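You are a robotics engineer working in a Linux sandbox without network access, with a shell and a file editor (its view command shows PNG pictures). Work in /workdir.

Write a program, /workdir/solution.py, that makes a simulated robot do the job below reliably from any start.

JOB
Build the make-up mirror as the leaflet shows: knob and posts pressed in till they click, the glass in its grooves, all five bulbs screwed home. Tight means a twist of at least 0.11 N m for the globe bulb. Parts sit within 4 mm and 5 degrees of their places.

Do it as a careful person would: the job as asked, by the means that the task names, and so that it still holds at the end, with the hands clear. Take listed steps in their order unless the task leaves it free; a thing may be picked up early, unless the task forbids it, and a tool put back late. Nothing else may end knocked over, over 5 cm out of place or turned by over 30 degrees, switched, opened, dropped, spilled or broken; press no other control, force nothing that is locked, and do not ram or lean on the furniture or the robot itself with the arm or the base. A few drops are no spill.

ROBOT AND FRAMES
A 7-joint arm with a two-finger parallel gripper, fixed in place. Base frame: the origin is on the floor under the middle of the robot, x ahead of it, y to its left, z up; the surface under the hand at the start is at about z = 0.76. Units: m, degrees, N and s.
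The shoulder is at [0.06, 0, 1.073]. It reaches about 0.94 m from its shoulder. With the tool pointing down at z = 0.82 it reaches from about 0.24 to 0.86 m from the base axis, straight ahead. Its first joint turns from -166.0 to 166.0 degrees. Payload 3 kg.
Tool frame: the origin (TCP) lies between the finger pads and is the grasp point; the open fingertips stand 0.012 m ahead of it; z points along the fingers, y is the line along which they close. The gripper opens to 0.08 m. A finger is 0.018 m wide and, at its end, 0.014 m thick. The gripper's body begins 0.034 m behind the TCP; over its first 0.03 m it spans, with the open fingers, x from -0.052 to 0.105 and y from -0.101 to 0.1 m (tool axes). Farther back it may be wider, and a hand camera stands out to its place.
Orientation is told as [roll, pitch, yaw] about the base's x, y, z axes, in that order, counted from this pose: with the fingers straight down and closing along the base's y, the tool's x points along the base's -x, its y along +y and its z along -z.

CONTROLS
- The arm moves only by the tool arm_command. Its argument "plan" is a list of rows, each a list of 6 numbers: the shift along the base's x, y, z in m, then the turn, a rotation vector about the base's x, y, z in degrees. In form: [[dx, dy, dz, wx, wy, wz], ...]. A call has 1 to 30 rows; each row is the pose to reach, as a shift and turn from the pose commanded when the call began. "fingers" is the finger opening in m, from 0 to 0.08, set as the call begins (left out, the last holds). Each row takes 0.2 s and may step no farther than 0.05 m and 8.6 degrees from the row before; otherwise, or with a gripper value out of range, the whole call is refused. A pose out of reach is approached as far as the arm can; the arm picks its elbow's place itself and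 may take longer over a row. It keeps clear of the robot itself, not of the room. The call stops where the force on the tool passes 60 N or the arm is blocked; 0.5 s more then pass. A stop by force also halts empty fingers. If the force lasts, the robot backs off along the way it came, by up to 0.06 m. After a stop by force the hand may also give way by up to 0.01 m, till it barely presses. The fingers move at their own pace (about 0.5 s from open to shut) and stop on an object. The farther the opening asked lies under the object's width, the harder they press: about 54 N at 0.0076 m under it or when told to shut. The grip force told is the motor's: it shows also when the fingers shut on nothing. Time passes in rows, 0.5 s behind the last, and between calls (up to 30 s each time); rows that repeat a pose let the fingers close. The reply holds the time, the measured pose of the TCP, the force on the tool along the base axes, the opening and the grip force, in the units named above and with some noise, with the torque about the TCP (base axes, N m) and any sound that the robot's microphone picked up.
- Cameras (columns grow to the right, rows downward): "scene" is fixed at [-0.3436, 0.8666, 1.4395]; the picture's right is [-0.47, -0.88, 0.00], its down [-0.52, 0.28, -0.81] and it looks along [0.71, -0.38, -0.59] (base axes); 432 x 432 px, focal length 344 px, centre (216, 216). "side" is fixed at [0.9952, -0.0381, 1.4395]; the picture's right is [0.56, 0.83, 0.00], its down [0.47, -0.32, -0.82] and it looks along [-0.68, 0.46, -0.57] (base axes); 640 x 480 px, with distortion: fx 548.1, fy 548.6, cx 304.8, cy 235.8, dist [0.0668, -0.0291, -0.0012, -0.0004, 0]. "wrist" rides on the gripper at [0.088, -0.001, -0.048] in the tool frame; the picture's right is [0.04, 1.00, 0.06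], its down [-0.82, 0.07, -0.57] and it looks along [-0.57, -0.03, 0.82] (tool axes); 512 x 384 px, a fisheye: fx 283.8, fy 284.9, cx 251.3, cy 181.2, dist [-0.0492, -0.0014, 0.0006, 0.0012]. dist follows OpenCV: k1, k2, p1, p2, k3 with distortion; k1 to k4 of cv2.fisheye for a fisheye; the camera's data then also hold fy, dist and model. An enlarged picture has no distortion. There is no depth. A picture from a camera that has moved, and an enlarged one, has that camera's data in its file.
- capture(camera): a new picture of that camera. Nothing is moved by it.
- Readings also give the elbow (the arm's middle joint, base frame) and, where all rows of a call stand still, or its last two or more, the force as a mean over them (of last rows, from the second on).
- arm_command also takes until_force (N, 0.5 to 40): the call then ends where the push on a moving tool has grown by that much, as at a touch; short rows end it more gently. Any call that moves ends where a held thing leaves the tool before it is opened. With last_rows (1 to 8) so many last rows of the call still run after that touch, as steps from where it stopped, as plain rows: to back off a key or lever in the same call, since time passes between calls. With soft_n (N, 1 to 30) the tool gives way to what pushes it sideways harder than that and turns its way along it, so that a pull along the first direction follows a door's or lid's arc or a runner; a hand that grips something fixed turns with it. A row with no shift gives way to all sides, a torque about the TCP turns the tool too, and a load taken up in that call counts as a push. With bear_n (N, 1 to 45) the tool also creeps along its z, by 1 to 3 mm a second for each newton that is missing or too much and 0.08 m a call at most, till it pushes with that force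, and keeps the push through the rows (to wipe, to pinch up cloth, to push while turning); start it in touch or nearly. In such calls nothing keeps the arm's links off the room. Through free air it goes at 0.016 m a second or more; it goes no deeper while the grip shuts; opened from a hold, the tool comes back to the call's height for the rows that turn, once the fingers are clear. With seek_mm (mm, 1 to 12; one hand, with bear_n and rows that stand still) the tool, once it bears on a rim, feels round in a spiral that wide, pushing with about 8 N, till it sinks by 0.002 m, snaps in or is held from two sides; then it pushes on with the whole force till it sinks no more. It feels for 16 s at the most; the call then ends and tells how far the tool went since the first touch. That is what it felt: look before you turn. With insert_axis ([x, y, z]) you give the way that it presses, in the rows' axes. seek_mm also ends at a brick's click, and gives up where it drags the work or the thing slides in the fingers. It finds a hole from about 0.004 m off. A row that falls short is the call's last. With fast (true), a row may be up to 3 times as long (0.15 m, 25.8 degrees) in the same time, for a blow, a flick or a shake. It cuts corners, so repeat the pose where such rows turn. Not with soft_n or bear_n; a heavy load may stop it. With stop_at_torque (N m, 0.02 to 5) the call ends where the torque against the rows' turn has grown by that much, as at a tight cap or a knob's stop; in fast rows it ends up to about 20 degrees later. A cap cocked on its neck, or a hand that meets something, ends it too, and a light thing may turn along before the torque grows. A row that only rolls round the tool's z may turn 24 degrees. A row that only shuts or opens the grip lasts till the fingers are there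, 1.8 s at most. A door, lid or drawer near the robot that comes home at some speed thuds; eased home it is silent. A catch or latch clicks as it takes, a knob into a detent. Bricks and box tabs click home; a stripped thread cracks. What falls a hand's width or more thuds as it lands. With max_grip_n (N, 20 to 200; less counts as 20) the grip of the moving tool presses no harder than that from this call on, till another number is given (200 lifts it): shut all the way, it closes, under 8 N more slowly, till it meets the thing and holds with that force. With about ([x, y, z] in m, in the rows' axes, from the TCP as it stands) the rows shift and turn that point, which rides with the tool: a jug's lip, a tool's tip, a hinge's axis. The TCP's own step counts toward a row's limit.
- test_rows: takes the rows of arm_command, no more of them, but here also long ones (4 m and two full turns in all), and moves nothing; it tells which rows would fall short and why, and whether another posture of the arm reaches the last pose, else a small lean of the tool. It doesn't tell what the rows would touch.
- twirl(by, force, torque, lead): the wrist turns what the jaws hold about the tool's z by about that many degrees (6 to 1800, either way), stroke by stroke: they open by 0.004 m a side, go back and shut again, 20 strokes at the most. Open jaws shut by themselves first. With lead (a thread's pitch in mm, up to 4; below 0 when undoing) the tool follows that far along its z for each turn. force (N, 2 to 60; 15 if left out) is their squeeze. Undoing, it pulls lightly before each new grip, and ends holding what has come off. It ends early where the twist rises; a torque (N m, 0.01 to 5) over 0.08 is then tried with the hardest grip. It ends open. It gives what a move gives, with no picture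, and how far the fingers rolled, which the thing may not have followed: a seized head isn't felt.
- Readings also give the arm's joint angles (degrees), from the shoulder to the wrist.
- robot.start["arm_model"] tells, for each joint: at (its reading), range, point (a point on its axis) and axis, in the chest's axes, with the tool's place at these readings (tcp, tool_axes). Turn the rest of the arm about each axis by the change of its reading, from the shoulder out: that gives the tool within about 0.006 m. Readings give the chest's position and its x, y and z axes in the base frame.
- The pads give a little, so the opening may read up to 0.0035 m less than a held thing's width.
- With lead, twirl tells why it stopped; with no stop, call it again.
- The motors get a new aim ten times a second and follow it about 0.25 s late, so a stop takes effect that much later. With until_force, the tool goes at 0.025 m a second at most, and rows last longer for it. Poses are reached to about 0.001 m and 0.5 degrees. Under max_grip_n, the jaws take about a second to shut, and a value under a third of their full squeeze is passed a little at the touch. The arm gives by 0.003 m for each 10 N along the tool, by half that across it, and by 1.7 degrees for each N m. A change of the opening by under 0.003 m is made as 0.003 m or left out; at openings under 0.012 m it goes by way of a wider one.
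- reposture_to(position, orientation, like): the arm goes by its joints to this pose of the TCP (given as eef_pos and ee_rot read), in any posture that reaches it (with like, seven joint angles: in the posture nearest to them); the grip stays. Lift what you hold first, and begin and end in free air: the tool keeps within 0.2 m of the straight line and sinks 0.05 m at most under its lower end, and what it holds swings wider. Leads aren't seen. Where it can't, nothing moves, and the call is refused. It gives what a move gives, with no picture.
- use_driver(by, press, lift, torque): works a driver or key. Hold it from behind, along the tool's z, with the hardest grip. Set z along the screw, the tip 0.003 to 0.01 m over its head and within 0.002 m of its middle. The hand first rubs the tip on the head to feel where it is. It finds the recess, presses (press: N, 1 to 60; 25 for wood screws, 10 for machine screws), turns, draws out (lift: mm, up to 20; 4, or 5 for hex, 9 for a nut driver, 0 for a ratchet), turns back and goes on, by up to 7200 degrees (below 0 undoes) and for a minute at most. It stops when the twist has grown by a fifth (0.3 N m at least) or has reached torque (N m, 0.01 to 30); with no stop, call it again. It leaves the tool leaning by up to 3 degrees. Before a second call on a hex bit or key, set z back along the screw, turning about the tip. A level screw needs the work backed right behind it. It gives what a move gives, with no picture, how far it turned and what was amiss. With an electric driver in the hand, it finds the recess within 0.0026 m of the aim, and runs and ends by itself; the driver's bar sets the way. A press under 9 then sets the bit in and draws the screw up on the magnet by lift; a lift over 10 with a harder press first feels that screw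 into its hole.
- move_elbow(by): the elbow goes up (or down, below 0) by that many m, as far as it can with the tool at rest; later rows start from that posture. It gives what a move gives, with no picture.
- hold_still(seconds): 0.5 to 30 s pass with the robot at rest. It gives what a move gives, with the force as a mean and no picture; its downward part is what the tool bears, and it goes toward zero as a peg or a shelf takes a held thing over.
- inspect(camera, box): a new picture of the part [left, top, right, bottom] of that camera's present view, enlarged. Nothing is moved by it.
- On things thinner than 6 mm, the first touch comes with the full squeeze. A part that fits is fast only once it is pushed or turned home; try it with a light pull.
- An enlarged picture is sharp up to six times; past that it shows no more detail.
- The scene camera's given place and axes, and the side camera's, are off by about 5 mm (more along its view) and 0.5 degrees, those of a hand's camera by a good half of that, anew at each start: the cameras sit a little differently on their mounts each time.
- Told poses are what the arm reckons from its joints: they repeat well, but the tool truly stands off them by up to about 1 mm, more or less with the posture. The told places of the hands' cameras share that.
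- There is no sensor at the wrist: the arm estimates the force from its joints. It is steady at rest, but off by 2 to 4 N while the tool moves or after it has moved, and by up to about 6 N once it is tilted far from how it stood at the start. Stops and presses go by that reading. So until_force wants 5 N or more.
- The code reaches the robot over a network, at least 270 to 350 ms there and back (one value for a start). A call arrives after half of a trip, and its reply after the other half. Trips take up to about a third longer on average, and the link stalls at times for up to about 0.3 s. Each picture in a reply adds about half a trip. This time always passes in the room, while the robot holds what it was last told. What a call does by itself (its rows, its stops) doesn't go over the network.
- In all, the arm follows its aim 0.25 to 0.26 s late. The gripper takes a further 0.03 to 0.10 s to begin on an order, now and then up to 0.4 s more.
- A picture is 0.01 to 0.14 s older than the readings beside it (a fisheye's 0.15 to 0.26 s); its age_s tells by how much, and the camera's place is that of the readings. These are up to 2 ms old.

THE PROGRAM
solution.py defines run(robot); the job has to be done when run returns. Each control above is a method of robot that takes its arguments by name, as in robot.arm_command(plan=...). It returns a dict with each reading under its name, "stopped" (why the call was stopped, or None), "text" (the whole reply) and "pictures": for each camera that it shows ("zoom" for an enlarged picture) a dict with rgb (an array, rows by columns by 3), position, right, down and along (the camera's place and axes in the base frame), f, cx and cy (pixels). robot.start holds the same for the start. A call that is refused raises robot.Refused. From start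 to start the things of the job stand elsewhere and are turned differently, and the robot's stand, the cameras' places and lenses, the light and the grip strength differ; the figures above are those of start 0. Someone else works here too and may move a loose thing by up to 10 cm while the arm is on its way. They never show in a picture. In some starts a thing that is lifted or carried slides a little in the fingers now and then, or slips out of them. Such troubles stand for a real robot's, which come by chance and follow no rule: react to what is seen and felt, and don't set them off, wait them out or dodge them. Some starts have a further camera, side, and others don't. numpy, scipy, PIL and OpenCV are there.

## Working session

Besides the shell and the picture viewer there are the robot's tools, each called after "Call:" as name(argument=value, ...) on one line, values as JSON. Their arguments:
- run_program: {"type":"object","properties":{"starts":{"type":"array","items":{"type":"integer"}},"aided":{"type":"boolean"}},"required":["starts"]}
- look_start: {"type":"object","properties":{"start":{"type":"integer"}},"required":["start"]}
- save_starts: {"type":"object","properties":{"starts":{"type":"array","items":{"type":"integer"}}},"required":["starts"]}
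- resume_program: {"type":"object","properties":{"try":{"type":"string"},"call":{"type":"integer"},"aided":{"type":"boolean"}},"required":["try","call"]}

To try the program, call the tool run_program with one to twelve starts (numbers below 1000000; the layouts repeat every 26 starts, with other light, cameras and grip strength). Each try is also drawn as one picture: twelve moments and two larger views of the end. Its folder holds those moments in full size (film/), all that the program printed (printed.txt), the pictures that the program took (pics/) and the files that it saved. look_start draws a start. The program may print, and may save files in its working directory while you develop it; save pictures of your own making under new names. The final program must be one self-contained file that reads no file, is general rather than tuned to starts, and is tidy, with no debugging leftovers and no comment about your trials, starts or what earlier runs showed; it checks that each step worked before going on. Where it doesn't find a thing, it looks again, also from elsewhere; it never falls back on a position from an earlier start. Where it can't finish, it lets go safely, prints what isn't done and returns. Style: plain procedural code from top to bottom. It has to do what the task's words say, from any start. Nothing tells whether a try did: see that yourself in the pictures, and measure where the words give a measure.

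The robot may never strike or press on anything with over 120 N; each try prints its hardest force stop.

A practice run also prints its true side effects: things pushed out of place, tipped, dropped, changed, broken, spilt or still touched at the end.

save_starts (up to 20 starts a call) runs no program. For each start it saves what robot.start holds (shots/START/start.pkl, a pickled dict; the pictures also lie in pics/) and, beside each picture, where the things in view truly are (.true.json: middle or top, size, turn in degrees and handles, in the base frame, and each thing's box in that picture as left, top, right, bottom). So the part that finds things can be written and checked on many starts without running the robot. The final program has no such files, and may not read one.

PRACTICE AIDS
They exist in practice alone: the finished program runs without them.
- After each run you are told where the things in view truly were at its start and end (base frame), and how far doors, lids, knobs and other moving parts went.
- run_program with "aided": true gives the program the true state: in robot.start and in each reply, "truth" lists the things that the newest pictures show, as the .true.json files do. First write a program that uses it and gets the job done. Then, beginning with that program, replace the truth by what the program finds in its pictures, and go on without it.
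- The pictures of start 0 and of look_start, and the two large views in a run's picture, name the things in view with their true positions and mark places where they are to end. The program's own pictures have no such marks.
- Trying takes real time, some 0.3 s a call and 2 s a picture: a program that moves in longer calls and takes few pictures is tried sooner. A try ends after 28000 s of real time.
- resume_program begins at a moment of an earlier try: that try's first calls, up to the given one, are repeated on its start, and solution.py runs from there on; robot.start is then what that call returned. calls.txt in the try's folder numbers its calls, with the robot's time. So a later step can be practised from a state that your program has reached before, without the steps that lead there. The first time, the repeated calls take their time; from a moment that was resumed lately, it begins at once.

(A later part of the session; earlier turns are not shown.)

```bash
cd /workdir && wc -l src/*.py && ls dev tmp | head -80
```

```text
  100 src/a_head.py
  122 src/b_arm.py
  113 src/c_cam.py
  224 src/d_parts.py
   87 src/e_fit.py
  129 src/f_move.py
  293 src/g_find.py
  333 src/h_hand.py
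  125 src/i_room.py
  148 src/j_steps.py
   90 src/k_run.py
 1764 total
dev:
build.py
ed.py
eng.py
full.py
joints.py
lib0.py
lst.py
m1.py
m2.py
mont.py
moved.py
off.py
rec.py
resume.py
slide.py
tail.py
twirls.py

tmp:
a.png
a.txt
b.png
b.txt
cal.pkl
cal0.pkl
cur.py
e.py
e1.txt
m.png
o0
o1
p1.py
p2.py
p3.py
p4.py
p5.py
st_0.pkl
st_1.pkl
st_10.pkl
st_11.pkl
st_13.pkl
st_17.pkl
st_18.pkl
st_2.pkl
st_3.pkl
st_4.pkl
st_5.pkl
st_7.pkl
t1.py
t2.py
t20.py
t21.py
t22.py
t23.py
t24.py
t25.py
t26.py
t27.py
t28.py
t29.py
t3.py
t4.py
t5.py
t6.py
t7.py
t8.py
t9.py
x.py
```

```bash
cd /workdir && cp -r src bak/src_6 && cat src/a_head.py src/b_arm.py src/c_cam.py
```

```text
"""Builds the make-up mirror: knob, two posts, glass, bulb rail and five bulbs.

A pose is a pair (position in m, 3 x 3 matrix of axes) in the base frame. The drawings of
the parts are in mm; they are scaled by the kit's size, which is measured on the mirror base.
"""
import functools

import cv2
import numpy as np
from scipy import ndimage
from scipy.spatial import cKDTree
from scipy.spatial.transform import Rotation

MM = 0.001
EX, EY, EZ = np.eye(3)
LEVEL = np.eye(3)
TOOL_DOWN = np.diag([-1.0, 1.0, -1.0])
TABLE_HEIGHT = 0.76  # roughly; the true height is measured
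SEATING_TORQUE, TIGHT_TORQUE = 0.06, 0.135  # N m
STROKE = 108         # degrees; in a wider turn the open fingers would catch on the next bulb
LIFT = 0.026         # takes any part out of its holder
TRIES = 6            # for each part
PARTS = ['knob', 'post 1', 'post 2', 'glass', 'rail', *(f'bulb {k}' for k in range(1, 6))]

ARM = {}    # the robot, its last readings and what it holds
KIT = {}    # the kit's size and the surroundings
PLACE = {}  # the last seen pose of each part, by name


# ------------------------------------------------------------------ geometry

def unit(vector):
    return vector / np.maximum(np.linalg.norm(vector, axis=-1, keepdims=True), 1e-12)


def length(vector):
    return float(np.linalg.norm(vector))


def turn(vector):
    """The matrix of a rotation vector in degrees."""
    return cv2.Rodrigues(np.radians(np.asarray(vector, float)))[0]


def turn_of(matrix):
    return Rotation.from_matrix(matrix).as_rotvec(degrees=True)


def swing(start, end):
    """The shortest rotation vector that takes one direction to another."""
    across = np.cross(start, end)
    return unit(across) * np.degrees(np.arctan2(length(across), start @ end))


def heading(vector):
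    return np.degrees(np.arctan2(vector[..., 1], vector[..., 0]))


def wrapped(angle, low=-180.0):
    return (angle - low) % 360 + low


def compose(outer, inner):
    return outer[0] + outer[1] @ inner[0], outer[1] @ inner[1]


def inverse(pose):
    back = np.linalg.inv(pose[1])
    return -back @ pose[0], back


def shifted(pose, shift):
    return pose[0] + shift, pose[1]


def spun(pose, yaw, point=None):
    """A pose turned about the vertical through a point, or through itself."""
    point = pose[0] if point is None else point
    return point + turn(yaw * EZ) @ (pose[0] - point), turn(yaw * EZ) @ pose[1]


def levelled(pose):
    return pose[0], turn(swing(pose[1][:, 2], EZ)) @ pose[1]


def tilt_of(direction):
    return np.degrees(np.arccos(np.clip(direction[..., 2], -1, 1)))


def on_part(pose, points):
    """Points of a part's drawing, in the base frame."""
    return pose[0] + np.asarray(points, float) @ pose[1].T * (KIT['scale'] * MM)


def tool_axes(yaw, pitch=0.0, roll=0.0):
    return turn(yaw * EZ) @ turn(pitch * EY) @ turn(roll * EX) @ TOOL_DOWN


def grid(*ranges):
    return np.stack(np.meshgrid(*ranges, indexing='ij'), axis=-1).astype(float)
# ------------------------------------------------------------------ arm

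def note(reply, aim=None):
    """Keeps a reply's readings. Tells whether the call ran to its end."""
    roll, pitch, yaw = reply['ee_rot']
    pose = np.array(reply['eef_pos']), tool_axes(yaw, pitch, roll)
    whole = not reply['stopped'] and 'out of reach' not in reply['text']
    ARM.update(pose=pose, aim=pose, width=reply['width'], force=np.array(reply['ft_force']),
               torque=np.array(reply['ft_torque']), joints=np.array(reply['joint angles']))
    ARM['heard'] += str(reply.get('heard', ''))
    if aim is not None and whole:
        error = pose[0] - aim[0]
        twist = turn_of(pose[1] @ aim[1].T)
        loaded = length(ARM['force']) > 8
        share = 0.0 if loaded else 0.3 if length(error) < 1.5 * MM and length(twist) < 1 else 1.0
        ARM['aim'] = aim[0] + share * error, turn(share * twist) @ aim[1]
    return whole


def as_rows(poses):
    position, axes = ARM['aim']
    return [np.r_[p - position, turn_of(r @ axes.T)].tolist() for p, r in poses]


def follow(poses, **options):
    for first in range(0, len(poses), 20):
        part = poses[first:first + 20]
        if not note(ARM['robot'].arm_command(plan=as_rows(part), **options), part[-1]):
            return False
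    return True


def set_fingers(width, squeeze=200):
    follow([ARM['aim']], fingers=float(width), max_grip_n=squeeze)


def linkage(angles):
    """The joints' points and axes and the tool's pose, for rows of joint angles."""
    model = ARM['model']
    axes, shift = np.tile(LEVEL, (len(angles), 1, 1)), np.tile(ARM['chest'], (len(angles), 1))
    points, spins = [], []
    for joint in range(7):
        points.append(axes @ model['point'][joint] + shift)
        spins.append(axes @ model['axis'][joint])
        change = angles[:, joint, None] - model['at'][joint]
        step = Rotation.from_rotvec(spins[-1] * change, degrees=True).as_matrix()
        axes, shift = step @ axes, np.einsum('nij,nj->ni', step, shift - points[-1]) + points[-1]
    return (np.stack(points, 1), np.stack(spins, 1),
            axes @ model['tcp'] + shift, axes @ model['tool_axes'].T)


def postures(poses):
    """Elbow-up joint angles for tool poses, and the degrees left to the nearest limit."""
    positions, axes = (np.array(part) for part in zip(*poses))
    angles = np.tile([0.0, 15, 0, 115, 0, 50, 0], (len(poses), 1))
    angles[:, 0] = heading(positions - ARM['shoulder'])
    upright = axes @ TOOL_DOWN
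    yaw = np.degrees(np.arctan2(upright[:, 1, 0] - upright[:, 0, 1],
                                upright[:, 0, 0] + upright[:, 1, 1]))
    angles[:, 6] = wrapped(angles[:, 0] - yaw, -225)
    for _ in range(25):
        points, spins, tcp, tool = linkage(angles)
        error = np.hstack([positions - tcp, 0.3 * np.radians(turn_of(axes @ tool.swapaxes(1, 2)))])
        effect = np.concatenate([np.cross(spins, tcp[:, None] - points), 0.3 * spins], axis=2)
        damped = effect.swapaxes(1, 2) @ effect + 2e-4 * np.eye(6)
        change = np.degrees(effect @ np.linalg.solve(damped, error[..., None]))[..., 0]
        angles += change / np.maximum(1, np.abs(change).max(1, keepdims=True) / 15)
    low, high = ARM['model']['range'].T.copy()
    low[3] = 34  # the elbow is straight a little below this
    slack = np.minimum(angles - low, high - angles).min(1)
    return angles, np.where(np.abs(error).max(1) < MM, slack, -99)


def path(start, end, step=0.04, eased=True):
    """Poses along a straight line, rolling the way round that the last joint allows."""
    angles = postures([start, end])[0]
    if start is ARM['aim']:
        angles[0] = ARM['joints']
    sweep = wrapped(heading(end[0] - ARM['shoulder']) - heading(start[0] - ARM['shoulder']))
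    lean = swing(start[1][:, 2], end[1][:, 2])
    roll = turn_of((turn(lean) @ start[1]).T @ end[1])[2]
    roll = wrapped(roll, angles[1, 6] - angles[0, 6] - sweep - 180)
    rows = max(length(end[0] - start[0]) / step, np.hypot(length(lean), roll) / 8)
    count = max(1, int(np.ceil(rows * (1.5 if eased else 1))))
    shares = np.arange(1, count + 1) / count
    if eased:
        shares = shares ** 2 * (3 - 2 * shares)
    return [(start[0] + s * (end[0] - start[0]), turn(s * lean) @ start[1] @ turn(s * roll * EZ))
            for s in shares]


def raise_elbow():
    """Brings the arm back to the posture that is planned with, in steps that leave the tool at rest."""
    aim = ARM['aim']
    wanted = postures([aim])[0][0]
    angles = Rotation.from_matrix(aim[1] @ TOOL_DOWN).as_euler('xyz', degrees=True)
    steps = round(np.abs(wanted - ARM['joints']).max() / 14)
    for like in np.linspace(ARM['joints'], wanted, steps + 1)[1:]:
        try:
            note(ARM['robot'].reposture_to(position=aim[0].tolist(), orientation=angles.tolist(),
                                           like=like.tolist()), aim)
        except ARM['robot'].Refused:
            print('   reposture refused', ARM['joints'], wanted)  #D
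            return


def glide(pose, step=0.04):
    return follow(path(ARM['aim'], pose, step))


def creep(pose, step=0.004, force=6):
    """Goes slowly toward a pose. Tells whether it got there without touching anything."""
    return follow(path(ARM['aim'], pose, step, eased=False), until_force=force)


def within_reach(pose):
    """The pose, drawn in or out and turned about the vertical as far as the arm needs it."""
    outward = unit((pose[0] - ARM['shoulder']) * [1, 1, 0])
    changes = grid(np.arange(-15, 8) * 0.02, [0, -25, 25, -50, 50]).reshape(-1, 2)
    changes = changes[np.argsort(np.abs(changes) @ [1, 0.001])]
    poses = [(pose[0] + shift * outward, turn(yaw * EZ) @ pose[1]) for shift, yaw in changes]
    return poses[np.argmax(np.minimum(postures(poses)[1], 12))]
# ------------------------------------------------------------------ cameras

def hand_blocks(width):
    """The fingers and the hand as boxes in the tool frame: middle and half sizes in mm."""
    half = width / MM / 2
    blocks = [block for side in (-1, 1) for block in (
        ([0, side * (half + 7.2), 2.5], [9.2, 7.2, 9.2]),
        ([0, side * (half + 14.5), -10], [10, 5, 4]),
        ([0, side * (half + 19), -24], [10.5, 6.5, 10]))]
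    blocks += [([0, 0, -46], [23, 101, 12]), ([0, 0, -82], [31, 103, 24]),
               ([-41, 0, -64], [12, 18, 19]), ([0, -68, -122], [29, 27, 18]),
               ([56, 0, -80], [26, 8, 14]), (ARM['camera'][0] / MM + [3, 0, -7], [10, 18, 8]),
               (ARM['camera'][0] / MM + [7, 0, -19], [19, 18, 12])]
    return np.array(blocks, float)


def hand_screens(tool):
    """The boxes that ride on the hand and hide things from its camera; what it holds comes last."""
    screens = [(tool[0] + tool[1] @ middle, tool[1], half + 0.5 * MM)
               for middle, half in hand_blocks(ARM['width'])[:7] * MM]
    if ARM['held']:
        screens.append(box_of(ARM['held'], compose(tool, ARM['grip'])))
    return screens


def make_view(picture, on_hand=True):
    left, _, right = np.linalg.svd(np.array([picture[k] for k in ('right', 'down', 'along')]).T)
    return {'rgb': picture['rgb'], 'tone': np.sqrt(picture['rgb'].astype(np.float32) + 8),
            'told': (np.array(picture['position']), left @ right), 'on_hand': on_hand,
            'focal': np.array([picture['f'], picture.get('fy', picture['f'])]),
            'centre': np.array([picture['cx'], picture['cy']]) - 0.5,
            'model': picture.get('model'), 'dist': picture.get('dist'),
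            'screens': hand_screens(ARM['pose']) if on_hand else []}


def view_from(tool):
    """The hand camera's data as they would be at a pose of the tool."""
    return dict(ARM['lens'], told=compose(tool, ARM['camera']), screens=hand_screens(tool))


def eye_of(view):
    """The camera's pose, with the error of the hand camera's mount taken out."""
    mount = ARM['mount'] * view['on_hand']
    return compose(view['told'], (mount[:3] * MM, turn(mount[3:])))


def lens_gain(view, square):
    terms = {'fisheye': 4, 'radial': 2}.get(view['model'], 0)
    return 1 + sum(view['dist'][k] * square ** (k + 1) for k in range(terms))


def project(view, points):
    eye, axes = eye_of(view)
    local = (points - eye) @ axes
    off_axis = np.hypot(local[..., 0], local[..., 1]) + 1e-12
    if view['model'] == 'fisheye':
        spread = np.arctan2(off_axis, local[..., 2])
    else:
        spread = np.minimum(off_axis / np.maximum(local[..., 2], 1e-6), 1.6 if view['model'] else 1e3)
    gain = spread * lens_gain(view, spread ** 2) / off_axis
    return local[..., :2] * gain[..., None] * view['focal'] + view['centre']


def in_picture(view, pixels, border=3):
    return np.all((pixels >= border) & (pixels < np.array(view['rgb'].shape[1::-1]) - 1 - border), -1)


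def sample(image, pixels, blend=cv2.INTER_LINEAR):
    return cv2.remap(image, pixels.astype(np.float32), None, blend, borderMode=cv2.BORDER_REPLICATE)


def in_sight(view, points, screens=()):
    """Which points lie in the picture, hidden neither by the hand nor by the given boxes."""
    eye = eye_of(view)[0]
    seen = in_picture(view, project(view, points))
    for middle, axes, half in [*view['screens'], *screens]:
        start, way = (eye - middle) @ axes, (points - eye) @ axes + 1e-12
        near, far = (-half - start) / way, (half - start) / way
        enters, leaves = np.minimum(near, far).max(-1), np.maximum(near, far).min(-1)
        seen &= ~((enters < leaves) & (enters < 1) & (leaves > 0))
    return seen


def wide_view(camera='wrist'):
    return make_view(ARM['robot'].capture(camera=camera)['pictures'][camera], camera == 'wrist')


def close_view(point, radius):
    """An enlarged picture of the hand camera round a point."""
    lens = view_from(ARM['pose'])
    size = np.array(lens['rgb'].shape[1::-1])
    half = np.clip(lens['focal'][0] * np.arctan(radius / length(point - eye_of(lens)[0])), 30, 170)
    middle = np.clip(project(lens, point), half, size - half)
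    box = [int(value) for value in np.r_[middle - half, middle + half]]
    return make_view(ARM['robot'].inspect(camera='wrist', box=box)['pictures']['zoom'])


def wake(robot):
    """Takes in the robot's state at the start."""
    start = robot.start
    for table in (ARM, KIT, PLACE):
        table.clear()
    model = {key: np.array(value, float) for key, value in start['arm_model'].items()}
    chest = np.array(start['chest position'])
    ARM.update(robot=robot, model=model, chest=chest, shoulder=chest + model['point'][0],
               mount=np.zeros(6), heard='', held=None)
    KIT.update(scale=1.0, room=np.zeros((0, 3)), surveys=0, surveyed=False, measured=False, missing=[],
               fitted={'base': np.zeros(3)}, screwed=set(), fast={'base'}, clipped=False)
    note(start)
    picture = start['pictures']['wrist']
    told = np.array(picture['position']), np.array([picture[k] for k in ('right', 'down', 'along')]).T
    ARM['camera'] = compose(inverse(ARM['pose']), told)
    ARM['lens'] = make_view(picture)
```

```bash
cd /workdir && cat src/d_parts.py src/e_fit.py src/f_move.py
```

```text
# ------------------------------------------------------------------ drawings of the parts
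# A drawing lists the edges that show from an eye's place: rows of a point and a direction.

BOARD = np.array([387.5, 151.0, 6.0])      # half length, half width, height
BASE = np.array([122.7, 51.0, 28.7])
POST = np.array([9.5, 11.45, 155.0])
GLASS = np.array([84.85, 1.9, 120.0])
RAIL = np.array([130.2, 19.86, 21.3])
KNOB = np.array([12.3, 12.3, 18.3])
HOLES = np.array([[-89.7, 20.9, BASE[2]], [89.7, 20.9, BASE[2]]])
SHAFT = np.array([0, -30.1, BASE[2] + 11.45])
SOCKETS = np.array([[56.56 * k, 0, 36.2] for k in range(-2, 3)])
GLOBE = 16.95                              # its radius; a bulb is drawn round its middle
THREAD, PITCH = 5.9, 2.6                   # how far a bulb sinks as it is screwed in, and in one turn
SEATS = {'knob': [[*SHAFT[:2], BASE[2]]], 'post': HOLES - 20.7 * EZ, 'glass': [HOLES.mean(0)],
         'rail': [[0, 20.9, 151.9]], 'bulb': SOCKETS + [0, 20.9, 151.9 + 30.5]}  # on the base
HOLDERS = ([([x, y, 7.2], [15, 15, 7.2]) for x, y in ((180, 0), (255, 0), (331, 0), (255, 81), (331, 81))]
           + [([x, 81, 6], [19, 21, 6]) for x in (-175, 175)]
           + [([x, -38, 11], [7.5, 12.5, 11]) for x in (-331, -218)])  # on the board: middle, half sizes
CLIPS = np.array([-274.3, -38, 0])         # the middle between the two that are for the glass


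def line(start, end, spacing):
    start, way = np.array(start, float), np.subtract(end, start)
    count = max(2, round(length(way) / spacing))
    shares = (np.arange(count)[:, None] + 0.5) / count
    return np.hstack([start + shares * way, np.tile(unit(way), (count, 1))])


def rectangle(middle, half_x, half_y, spacing, inset=0.5):
    sides = [(half_y * EY, (half_x - inset) * EX), (half_x * EX, (half_y - inset) * EY)]
    return np.vstack([line(middle + sign * out - along, middle + sign * out + along, spacing)
                      for out, along in sides for sign in (-1, 1)])


def ring(middle, radius, count, axis=EZ):
    first = unit(np.cross(axis, [0.6, 0.8, 0.013]))
    angles = np.arange(count)[:, None] * 2 * np.pi / count
    out = np.cos(angles) * first + np.sin(angles) * np.cross(axis, first)
    return np.hstack([middle + radius * out, np.cross(axis, out)])


def ball(eye, middle, radius, count):
    share = min(radius / length(eye - middle), 0.9)
    return ring(middle + (eye - middle) * share ** 2, radius * np.sqrt(1 - share ** 2), count,
                unit(eye - middle))


def drum(eye, foot, foot_radius, height, top_radius, count):
    """The outline of an upright cylinder or cone."""
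    side, top = unit(np.cross(EZ, eye - foot + 1e-6)), foot + height * EZ
    edges = [line(foot + sign * foot_radius * side, top + sign * top_radius * side, 1.5)
             for sign in (-1, 1)]
    for middle, radius, end in ((foot, foot_radius, -1), (top, top_radius, 1)):
        rim = ring(middle, radius, count)
        near = ((rim[:, :3] - middle) * (eye - rim[:, :3])).sum(1) > 0
        edges.append(rim[near != (end * (eye - middle)[2] > 0)])
    return np.vstack(edges)


def block(eye, size, rounding, spacing):
    """The outline of a block with rounded edges."""
    edges = rectangle(0 * EZ, size[0] - rounding, size[1] - rounding, spacing, 3)
    out = np.abs(edges[:, [4, 3, 5]]) * np.sign(edges[:, :3])
    near = ((eye - edges[:, :3]) * out).sum(1) > rounding
    edges[:, 2] = np.where(near, rounding, size[2] - rounding)
    grazed = unit(np.cross(edges[:, 3:], edges[:, :3] - eye))
    edges[:, :3] += rounding * grazed * np.sign((grazed * out).sum(1, keepdims=True))
    return edges


def board_edges(eye):
    return rectangle(-1.3 * EZ, *BOARD[:2], 8, 25)


def base_edges(eye):
    holes = [rectangle(hole - deep * EZ, 10.88 - less, 12.8 - less, 2)
             for hole in HOLES for deep, less in ((0, 0), (1.33, 1.14))]
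    return np.vstack([block(eye, BASE, 3.5, 4), *holes, ring(SHAFT, 1.9, 8),
                      ring(SHAFT - 1.13 * EZ, 2.8, 12)])


def clips_edges(eye):
    return np.vstack([rectangle(middle, 7.05, 4.7, 1.5, 1)
                      for middle in grid([-56.55, 56.55], [-7.65, 7.65], [22]).reshape(-1, 3)])


def knob_edges(eye):
    body = drum(eye, 0 * EZ, 12.1, 16.2, 12.1, 40)
    from_above = eye[2] > 1.7 * length(eye[:2])
    return np.vstack([ring(KNOB[2] * EZ, 10.85, 40), body[from_above | (body[:, 2] < 16)]])


def post_edges(eye):
    half_x, half_y, top = POST
    edges = [rectangle(np.array([0, sign * 7.14, top - deep]), half_x - less, 4.31 - less, 1.5)
             for sign in (-1, 1) for deep, less in ((0, 1.6), (2.63, 0))]
    for x, y in grid([-half_x, half_x], [-half_y, -2.83, 2.83, half_y]).reshape(-1, 2):
        if (eye[0] - x) * x > 0 or (abs(y) == half_y and (eye[1] - y) * y > 0):
            edges.append(line([x, y, 24], [x, y, top - 3], 6))
    return np.vstack(edges)


def held_post_edges(eye):
    foot = np.vstack([rectangle(sign * 7.14 * EY, POST[0], 4.31, 0.7, 1) for sign in (-1, 1)])
    outer = np.sign(foot[:, :2]) * (np.abs(foot[:, :2]) > POST[:2] - 0.1)
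    return np.vstack([post_edges(eye), foot[outer @ eye[:2] > 20]])


def glass_edges(eye):
    half_x, half_y, top = GLASS
    near_x, near_y = np.sign(eye[:2]) * GLASS[:2]
    if abs(eye[1]) < 10 and length(eye) < 400:  # edge on: its three corners, and both sides of its bevels
        edges = [line([x * 0.998, -1.2, z], [x * 0.998, 1.2, z], 0.15)
                 for x, z in ((near_x, 0.2), (near_x, top - 0.2), (-near_x, top - 0.2))]
        for y, less in ((-1.83, 0.3), (-1.5, 0), (1.5, 0), (1.83, 0.3)):
            corner = [near_x * (1 - less / half_x), y, top - less]
            edges += [line([-near_x, y, corner[2]], corner, 6), line([corner[0], y, 0], corner, 6)]
        return np.vstack(edges)
    edges = [rectangle(top * EZ, half_x, half_y, 4), line([-half_x, near_y, 0], [half_x, near_y, 0], 6)]
    for x, y in grid([-half_x, half_x], [-half_y, half_y]).reshape(-1, 2):
        if (eye[0] - x) * x > 0 or y == near_y:
            edges.append(line([x, y, 0], [x, y, top], 4))
    return np.vstack(edges)


def rail_edges(eye):
    edges = [block(eye, RAIL, 2.9, 4)]
    for socket in SOCKETS:
        steep = unit(eye - socket)[2]
        if steep > 0.25:
            edges += [ring(socket - deep * EZ, radius, 20)
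                      for deep, radius in ((0, 10.83), (0, 7.6), (1.05, 6.74))]
        if steep < 0.6:
            edges.append(drum(eye, socket - 14.9 * EZ, 10.83, 14.9, 10.83, 20))
    return np.vstack(edges)


def globe_edges(eye):
    return ball(eye, 0 * EZ, GLOBE - 0.1, 60)


def bulb_edges(eye):
    globe, tip, rim = globe_edges(eye), ball(eye, -32.2 * EZ, 6.07, 32), ring(-24.8 * EZ, 9.0, 48)
    neck, cap = drum(eye, -24.8 * EZ, 9.0, 10.5, 9.96, 4), drum(eye, -33 * EZ, 6.0, 8, 6.0, 4)
    side, slope = unit(np.cross(EZ, eye)), (eye[2] + 24.8) / length(eye[:2])
    bare = cap[:, 2] < -24.8 - 6.7 * slope
    clear = (rim[:, :2] @ eye[:2] > 0) | ((slope < -0.05) & (np.abs(rim[:, :3] @ side) > 6.6))
    stem = np.vstack([neck[neck[:, 5] > 0.5], rim[clear], cap[bare & (cap[:, 5] > 0.5)], tip[tip[:, 2] < -32.2]])
    way = unit(stem[:, :3] - eye)
    behind = (np.linalg.norm(np.cross(way, eye), axis=1) < GLOBE + 0.3) & (stem[:, :3] @ eye < 0)
    covered = (np.abs(globe[:, :3] @ side) < 10) & (globe[:, 2] < -11)
    return np.vstack([globe[~covered], stem[~behind]])


DRAWINGS = {'base': base_edges, 'knob': knob_edges, 'post': post_edges, 'glass': glass_edges,
            'rail': rail_edges, 'bulb': bulb_edges, 'clips': clips_edges}
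SIZES = {'base': BASE, 'knob': KNOB, 'post': POST, 'glass': GLASS, 'rail': RAIL}


def kind_of(name):
    return name.split()[0]


def box_of(name, pose):
    """A part as a box: middle, axes and half sizes."""
    if kind_of(name) == 'bulb':
        return on_part(pose, -11 * EZ), pose[1], np.array([13, 13, 27]) * MM
    half = SIZES[kind_of(name)] * [1, 1, 0.5]
    return on_part(pose, half[2] * EZ), pose[1], half * KIT['scale'] * MM


def seat_at(point):
    return on_part(PLACE['base'], point), PLACE['base'][1]


def vacant(kind):
    """The seats for a kind of part that are still empty, as points of the base's drawing."""
    return [point for point in np.array(SEATS[kind])
            if not any(np.allclose(point, taken) for taken in KIT['fitted'].values())]


def next_step():
    return next((kind for kind in SEATS if vacant(kind)), None)


def note_fitted(name, point):
    PLACE[name], KIT['fitted'][name] = seat_at(point), point


def loose_parts(kind=''):
    return [name for name in PARTS if name.startswith(kind) and name in PLACE and name not in KIT['fitted']]


def screens_but(*names):
    return [box_of(name, pose) for name, pose in PLACE.items()
            if name not in ('board', ARM['held'], *names)]


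def box_skin(middle, half, spacing=4):
    points = grid(*(np.linspace(-h, h, int(2 * h / spacing) + 2) for h in half)).reshape(-1, 3)
    return middle + points[(np.abs(points) == half)[:, :2].any(1) | (points[:, 2] == half[2])]


def round_skin(middle, heights, radii):
    return np.vstack([ring(middle + z * EZ, np.interp(z, heights, radii), 20)[:, :3]
                      for z in np.linspace(heights[0], heights[-1], 2 + int(np.ptp(heights) / 3))])


@functools.cache
def skin_of(kind):
    """Points all over a part's surface."""
    if kind == 'board':
        return np.vstack([rectangle(-EZ, *BOARD[:2], 6)[:, :3], *(box_skin(*holder) for holder in HOLDERS)])
    if kind == 'bulb':
        return round_skin(0 * EZ, [-38, -26, -25, -14, -9, -3, 3, 9, 14, 17],
                          [6, 6, 9, 10, 14.4, 16.8, 16.8, 14.4, 9.6, 3])
    if kind == 'knob':
        return round_skin(0 * EZ, [0, KNOB[2]], KNOB[:2])
    half = SIZES[kind] * [1, 1, 0.5]
    skin = [box_skin(half[2] * EZ, half, 5 if kind == 'rail' else 7)]
    if kind == 'rail':
        skin += [round_skin(socket, [-6, 0], [11, 11]) for socket in SOCKETS]
    return np.vstack(skin)
# ------------------------------------------------------------------ fitting drawings to pictures

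def edges_in(view, drawing, pose, screens):
    edges = drawing((eye_of(view)[0] - pose[0]) @ pose[1] / (KIT['scale'] * MM))
    points, ways = on_part(pose, edges[:, :3]), edges[:, 3:] @ pose[1].T
    seen = in_sight(view, points, screens)
    return points[seen], ways[seen]


def search_edges(view, points, ways, reach):
    """Looks across each edge, reach mm to either side, for the nearest clear one in the picture.

    Gives the directions of the search, the offsets found and a pixel's size in mm, and how
    clear each find is, from 0 to 1.
    """
    sides = unit(np.cross(ways, points - eye_of(view)[0]))
    pixels = project(view, points)
    along = unit(project(view, points + 0.1 * MM * ways) - pixels)
    across = along[:, ::-1] * [-1, 1]
    gain = ((project(view, points + MM * sides) - pixels) * across).sum(1)
    span = np.maximum(reach * np.abs(gain), 2.0)
    count = int(min(50, np.ceil(2 * np.median(span))))
    shares = np.linspace(-1, 1, 2 * count + 1)
    spots = pixels[:, None] + (shares * span[:, None])[..., None] * across[:, None]
    stride = np.maximum(0.8, span / count)[:, None]
    step = sum(sign * sample(view['tone'], spots + (stride * (sign * across + k * along))[:, None],
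                             cv2.INTER_CUBIC) for sign in (-1, 1) for k in (-2, 0, 2))
    step = np.linalg.norm(step, axis=2) / 3
    before, here, after = step[:, :-2], step[:, 1:-1], step[:, 2:]
    merit = ((here >= before) & (here > after)) * here / (here + 1) * np.exp(-shares[1:-1] ** 2)
    best = np.arange(len(points)), merit.argmax(1)
    finer = 0.5 * (before - after)[best] / np.minimum((before + after - 2 * here)[best], -1e-6)
    offsets = (shares[1:-1][best[1]] + np.clip(finer, -1, 1) / count) * span / gain
    return sides, offsets, 1 / np.abs(gain), (merit[best] > 0) * np.clip((here[best] - 0.25) / 0.6, 0, 1)


def fit(views, drawing, pose, play, reaches=(3, 2, 1.5, 1, 0.7, 0.5), pivot=None, screens=(),
        calibrate=False):
    """Moves a drawing onto its edges in the pictures. Gives its pose and the share that matches.

    play tells how far it may shift (mm) and turn (degrees) along the pivot's axes. With
    calibrate, the kit's size and the error of the camera's mount are found as well.
    """
    centre, axes = pivot or (pose[0], LEVEL)
    play = np.r_[play, calibrate * np.array([0.03, 3, 3, 3, 0.3, 0.3, 0.3])] + 1e-9
    moved = np.r_[np.zeros(7), calibrate * ARM['mount']] / play
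    match = 0.0
    for reach in reaches:
        rows = []
        for view in views:
            points, ways = edges_in(view, drawing, pose, screens)
            if len(points) < 8:
                continue
            sides, offsets, grain, clear = search_edges(view, points, ways, reach)
            eye, eye_axes = eye_of(view)
            rows.append(np.c_[sides @ axes, np.radians(np.cross(points - centre, sides)) @ axes / MM,
                              (sides * (points - pose[0])).sum(1) / MM, -sides @ eye_axes,
                              -np.radians(np.cross(points - eye, sides)) @ eye_axes / MM,
                              offsets, grain, clear])
        if not rows:
            return pose, 0.0
        rows = np.vstack(rows)
        effect, (offsets, grain, clear) = rows[:, :13] * play, rows[:, 13:].T
        change = np.zeros(13)
        for _ in range(6):
            miss = (effect @ change - offsets) / (0.3 * np.maximum(reach, 1.5 * grain))
            weighted = effect.T * clear / (1 + miss ** 2) / (0.25 + grain ** 2)
            change = np.linalg.solve(weighted @ effect + np.eye(13), weighted @ offsets - moved)
        match = np.mean(clear * np.exp(-((effect @ change - offsets) / (0.3 + 0.6 * grain)) ** 2))
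        moved += change
        change *= play
        spin = turn(axes @ change[3:6])
        pose = centre + spin @ (pose[0] - centre) + axes @ change[:3] * MM, spin @ pose[1]
        centre = centre + axes @ change[:3] * MM
        KIT['scale'] *= 1 + change[6]
        ARM['mount'] = ARM['mount'] + change[7:]
    return pose, float(match)


def best_of(finds):
    return max(finds, key=lambda found: found[1])


def ranked(views, drawing, finds, screens):
    """The finds by how many edges match beyond chance, so that none wins by hiding its edges."""
    counts = [sum(len(edges_in(view, drawing, pose, screens)[0]) for view in views) for pose, _ in finds]
    return [finds[k] for k in np.argsort([(0.35 - found[1]) * count for found, count in zip(finds, counts)])]
# ------------------------------------------------------------------ keeping clear

# The arm as balls, in mm: how far behind the TCP or the wrist, how far aside, and the radius.
WRIST = [(120, 49), (150, 49), (185, 54), (220, 56), (260, 58)]
FOREARM = [(0, -10, 64), (0, 40, 62), (0, 90, 64), (70, 80, 58), (130, 35, 88), (210, 10, 80), (290, 0, 85)]


def obstacles(*skipped):
    skins = [on_part(pose, skin_of(kind_of(name))) for name, pose in PLACE.items()
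             if name not in (ARM['held'], *skipped)]
    return cKDTree(np.vstack([KIT['room'], *skins]))


def box_gaps(points, middles, halves):
    """For each box, the distance to the nearest point; below zero where one lies inside."""
    if not len(points):
        return np.full(len(middles), np.inf)
    over = np.abs(points[:, None] - middles) - halves
    return (np.linalg.norm(np.maximum(over, 0), axis=2) + np.minimum(over.max(2), 0)).min(0)


def beside_board(points):
    """How far points lie outside the board's outline, in mm."""
    local = (points - PLACE['board'][0]) @ PLACE['board'][1] / (KIT['scale'] * MM)
    return (np.abs(local[..., :2]) - BOARD[:2]).max(-1)


def floor_at(point):
    return PLACE['board'][0][2] - BOARD[2] * MM * (beside_board(point) > 0)


def leeway(poses, widths, around, laden=False):
    """For each tool pose the room that is left, in mm; a joint near its limit counts alike."""
    angles, slack = postures(poses)
    joints, spins, tcp, tool = linkage(angles)
    balls = [(tcp - back * MM * tool[:, :, 2], radius) for back, radius in WRIST]
    balls += [(joints[:, 5] + (aside * spins[:, 5] - back * spins[:, 4]) * MM, radius)
              for back, aside, radius in FOREARM]
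    room = np.min([around.query(middle, distance_upper_bound=0.15)[0] / MM - radius
                   for middle, radius in balls], axis=0)
    room = np.minimum(room, np.minimum(2 * slack - 6, 30))
    for index in np.flatnonzero(room > 0):
        position, axes = poses[index]
        middles, halves = hand_blocks(np.broadcast_to(widths, len(poses))[index]).swapaxes(0, 1)
        spare = np.where(np.arange(len(middles)) < 6, 0, 4)
        lowest = (position[2] - floor_at(position)) / MM + middles @ axes[2] - halves @ np.abs(axes[2])
        points = (around.data - position) @ axes / MM
        points = points[(np.abs(points - [30, 0, -64]) < [120, 133, 106]).all(1)]
        by_fingers = points[(np.abs(points[:, 0]) < 40) & (np.abs(points[:, 1]) < 80)]
        gaps = np.r_[box_gaps(by_fingers, middles[:6], halves[:6]),
                     box_gaps(points[points[:, 2] < -5], middles[6:], halves[6:])]
        room[index] = min(room[index], (gaps - spare).min(), 3 * (lowest - 2 * spare - 0.7).min())
        if laden:
            middle, box_axes, half = box_of(ARM['held'], compose(poses[index], ARM['grip']))
            room[index] = min(room[index], box_gaps((around.data - middle) @ box_axes, [0], [half])[0] / MM)
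    return room


def roomiest(routes, around, ends):
    """The first of some routes that leaves all the room wanted, or else the best, and the share
    of that room that it leaves. Less is wanted near the ends, given with their own room."""
    best = None, -np.inf
    for stops in routes:
        poses = [pose for leg in zip(stops, stops[1:]) for pose in path(*leg, 0.015, eased=False)]
        wanted = np.array([min(25, *(room - 1 + 0.1 * length(pose[0] - end[0]) / MM for end, room in ends))
                           for pose in poses])
        least = np.minimum(wanted, min(4, *(room - 1 for _, room in ends))) - 2
        shares = (leeway(poses, ARM['width'], around, bool(ARM['held'])) - least) / (wanted - least)
        best = best_of([best, (stops, shares.min())])
        if best[1] > 0.8:
            break
    return best


def way_up(pose, height, around, ends):
    """The stops from a pose up to a height: straight up, or first aside where something overhangs."""
    rise = height - pose[0][2]
    if rise < 0.01:
        return [pose]
    starts = [[pose]] + [[pose, shifted(pose, far * turn(yaw * EZ)[:, 0] + min(up, rise) * EZ)]
                         for far, up in ((0.025, 0.04), (0.05, 0.04), (0.07, 0.01)) for yaw in range(0, 360, 30)]
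    routes = ([*stops, within_reach((np.r_[stops[-1][0][:2], height], pose[1]))] for stops in starts)
    return roomiest(routes, around, ends)[0]


def routes_to(goal, around, ends):
    start = ARM['aim']
    if length((goal[0] - start[0])[:2]) < 0.12:
        yield [start, goal]
    for height in PLACE['board'][0][2] + np.arange(0.2, 0.45, 0.06):
        yield way_up(start, height, around, ends) + way_up(goal, height, around, ends)[::-1]


def travel(goal):
    """Goes to a pose in free air, straight or over the things in between."""
    around, ends = obstacles(), [ARM['aim'], goal]
    ends = list(zip(ends, leeway(ends, ARM['width'], around, bool(ARM['held']))))
    stops, share = roomiest(routes_to(goal, around, ends), around, ends)
    if share < 0.8 or len(stops) > 4: print('   travel: share %.2f ends %.1f %.1f, %d stops' % (share, ends[0][1], ends[1][1], len(stops)))  #D
    if share < 0:
        raise RuntimeError('there is no clear way')
    for stop in stops[1:]:
        if not glide(stop):
            raise RuntimeError('the arm was stopped on its way')
        raise_elbow()


def go_and_see(name, points, axes, distance):
    """Brings the camera to where it sees these points of a part, with the tool's axes and the
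    distance as near to the given ones as it can."""
    points = np.reshape(points, (-1, 3))
    middle, screens = points.mean(0), screens_but(name)
    upright = turn(swing(axes[:, 2], -EZ)) @ axes
    outward = turn(20 * np.cross(-EZ, unit(middle - ARM['shoulder'])))
    poses, costs = [], []
    for number, gaze in enumerate([[0, -32, 0], [0, -16, 0], *([aside, -30, 0] for aside in (15, -15, 38, -38))]):
        for yaw, farther in grid(range(-180, 180, 20), [0, 0.05, 0.1, 0.17]).reshape(-1, 2):
            sight, turned = ARM['camera'][0] + (distance + farther) * turn(gaze)[:, 2], turn(yaw * EZ)
            for rank, tool in enumerate((turned @ axes, turned @ upright, outward @ turned @ upright)):
                poses.append((middle - tool @ sight, tool))
                hidden = 1 - in_sight(view_from(poses[-1]), points, screens).mean()
                costs.append(abs(yaw) / 40 + farther * 25 + (number > 0) * 0.4 + rank * 0.7 + 8 * hidden)
    around = obstacles()
    for batch in np.array_split(np.argsort(costs), 18):
        for index, room in zip(batch, leeway([poses[k] for k in batch], ARM['width'], around,
                                             bool(ARM['held']))):
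            if room > 15:
                return travel(poses[index])
    raise RuntimeError(f'there is no place to see the {name} from')
```

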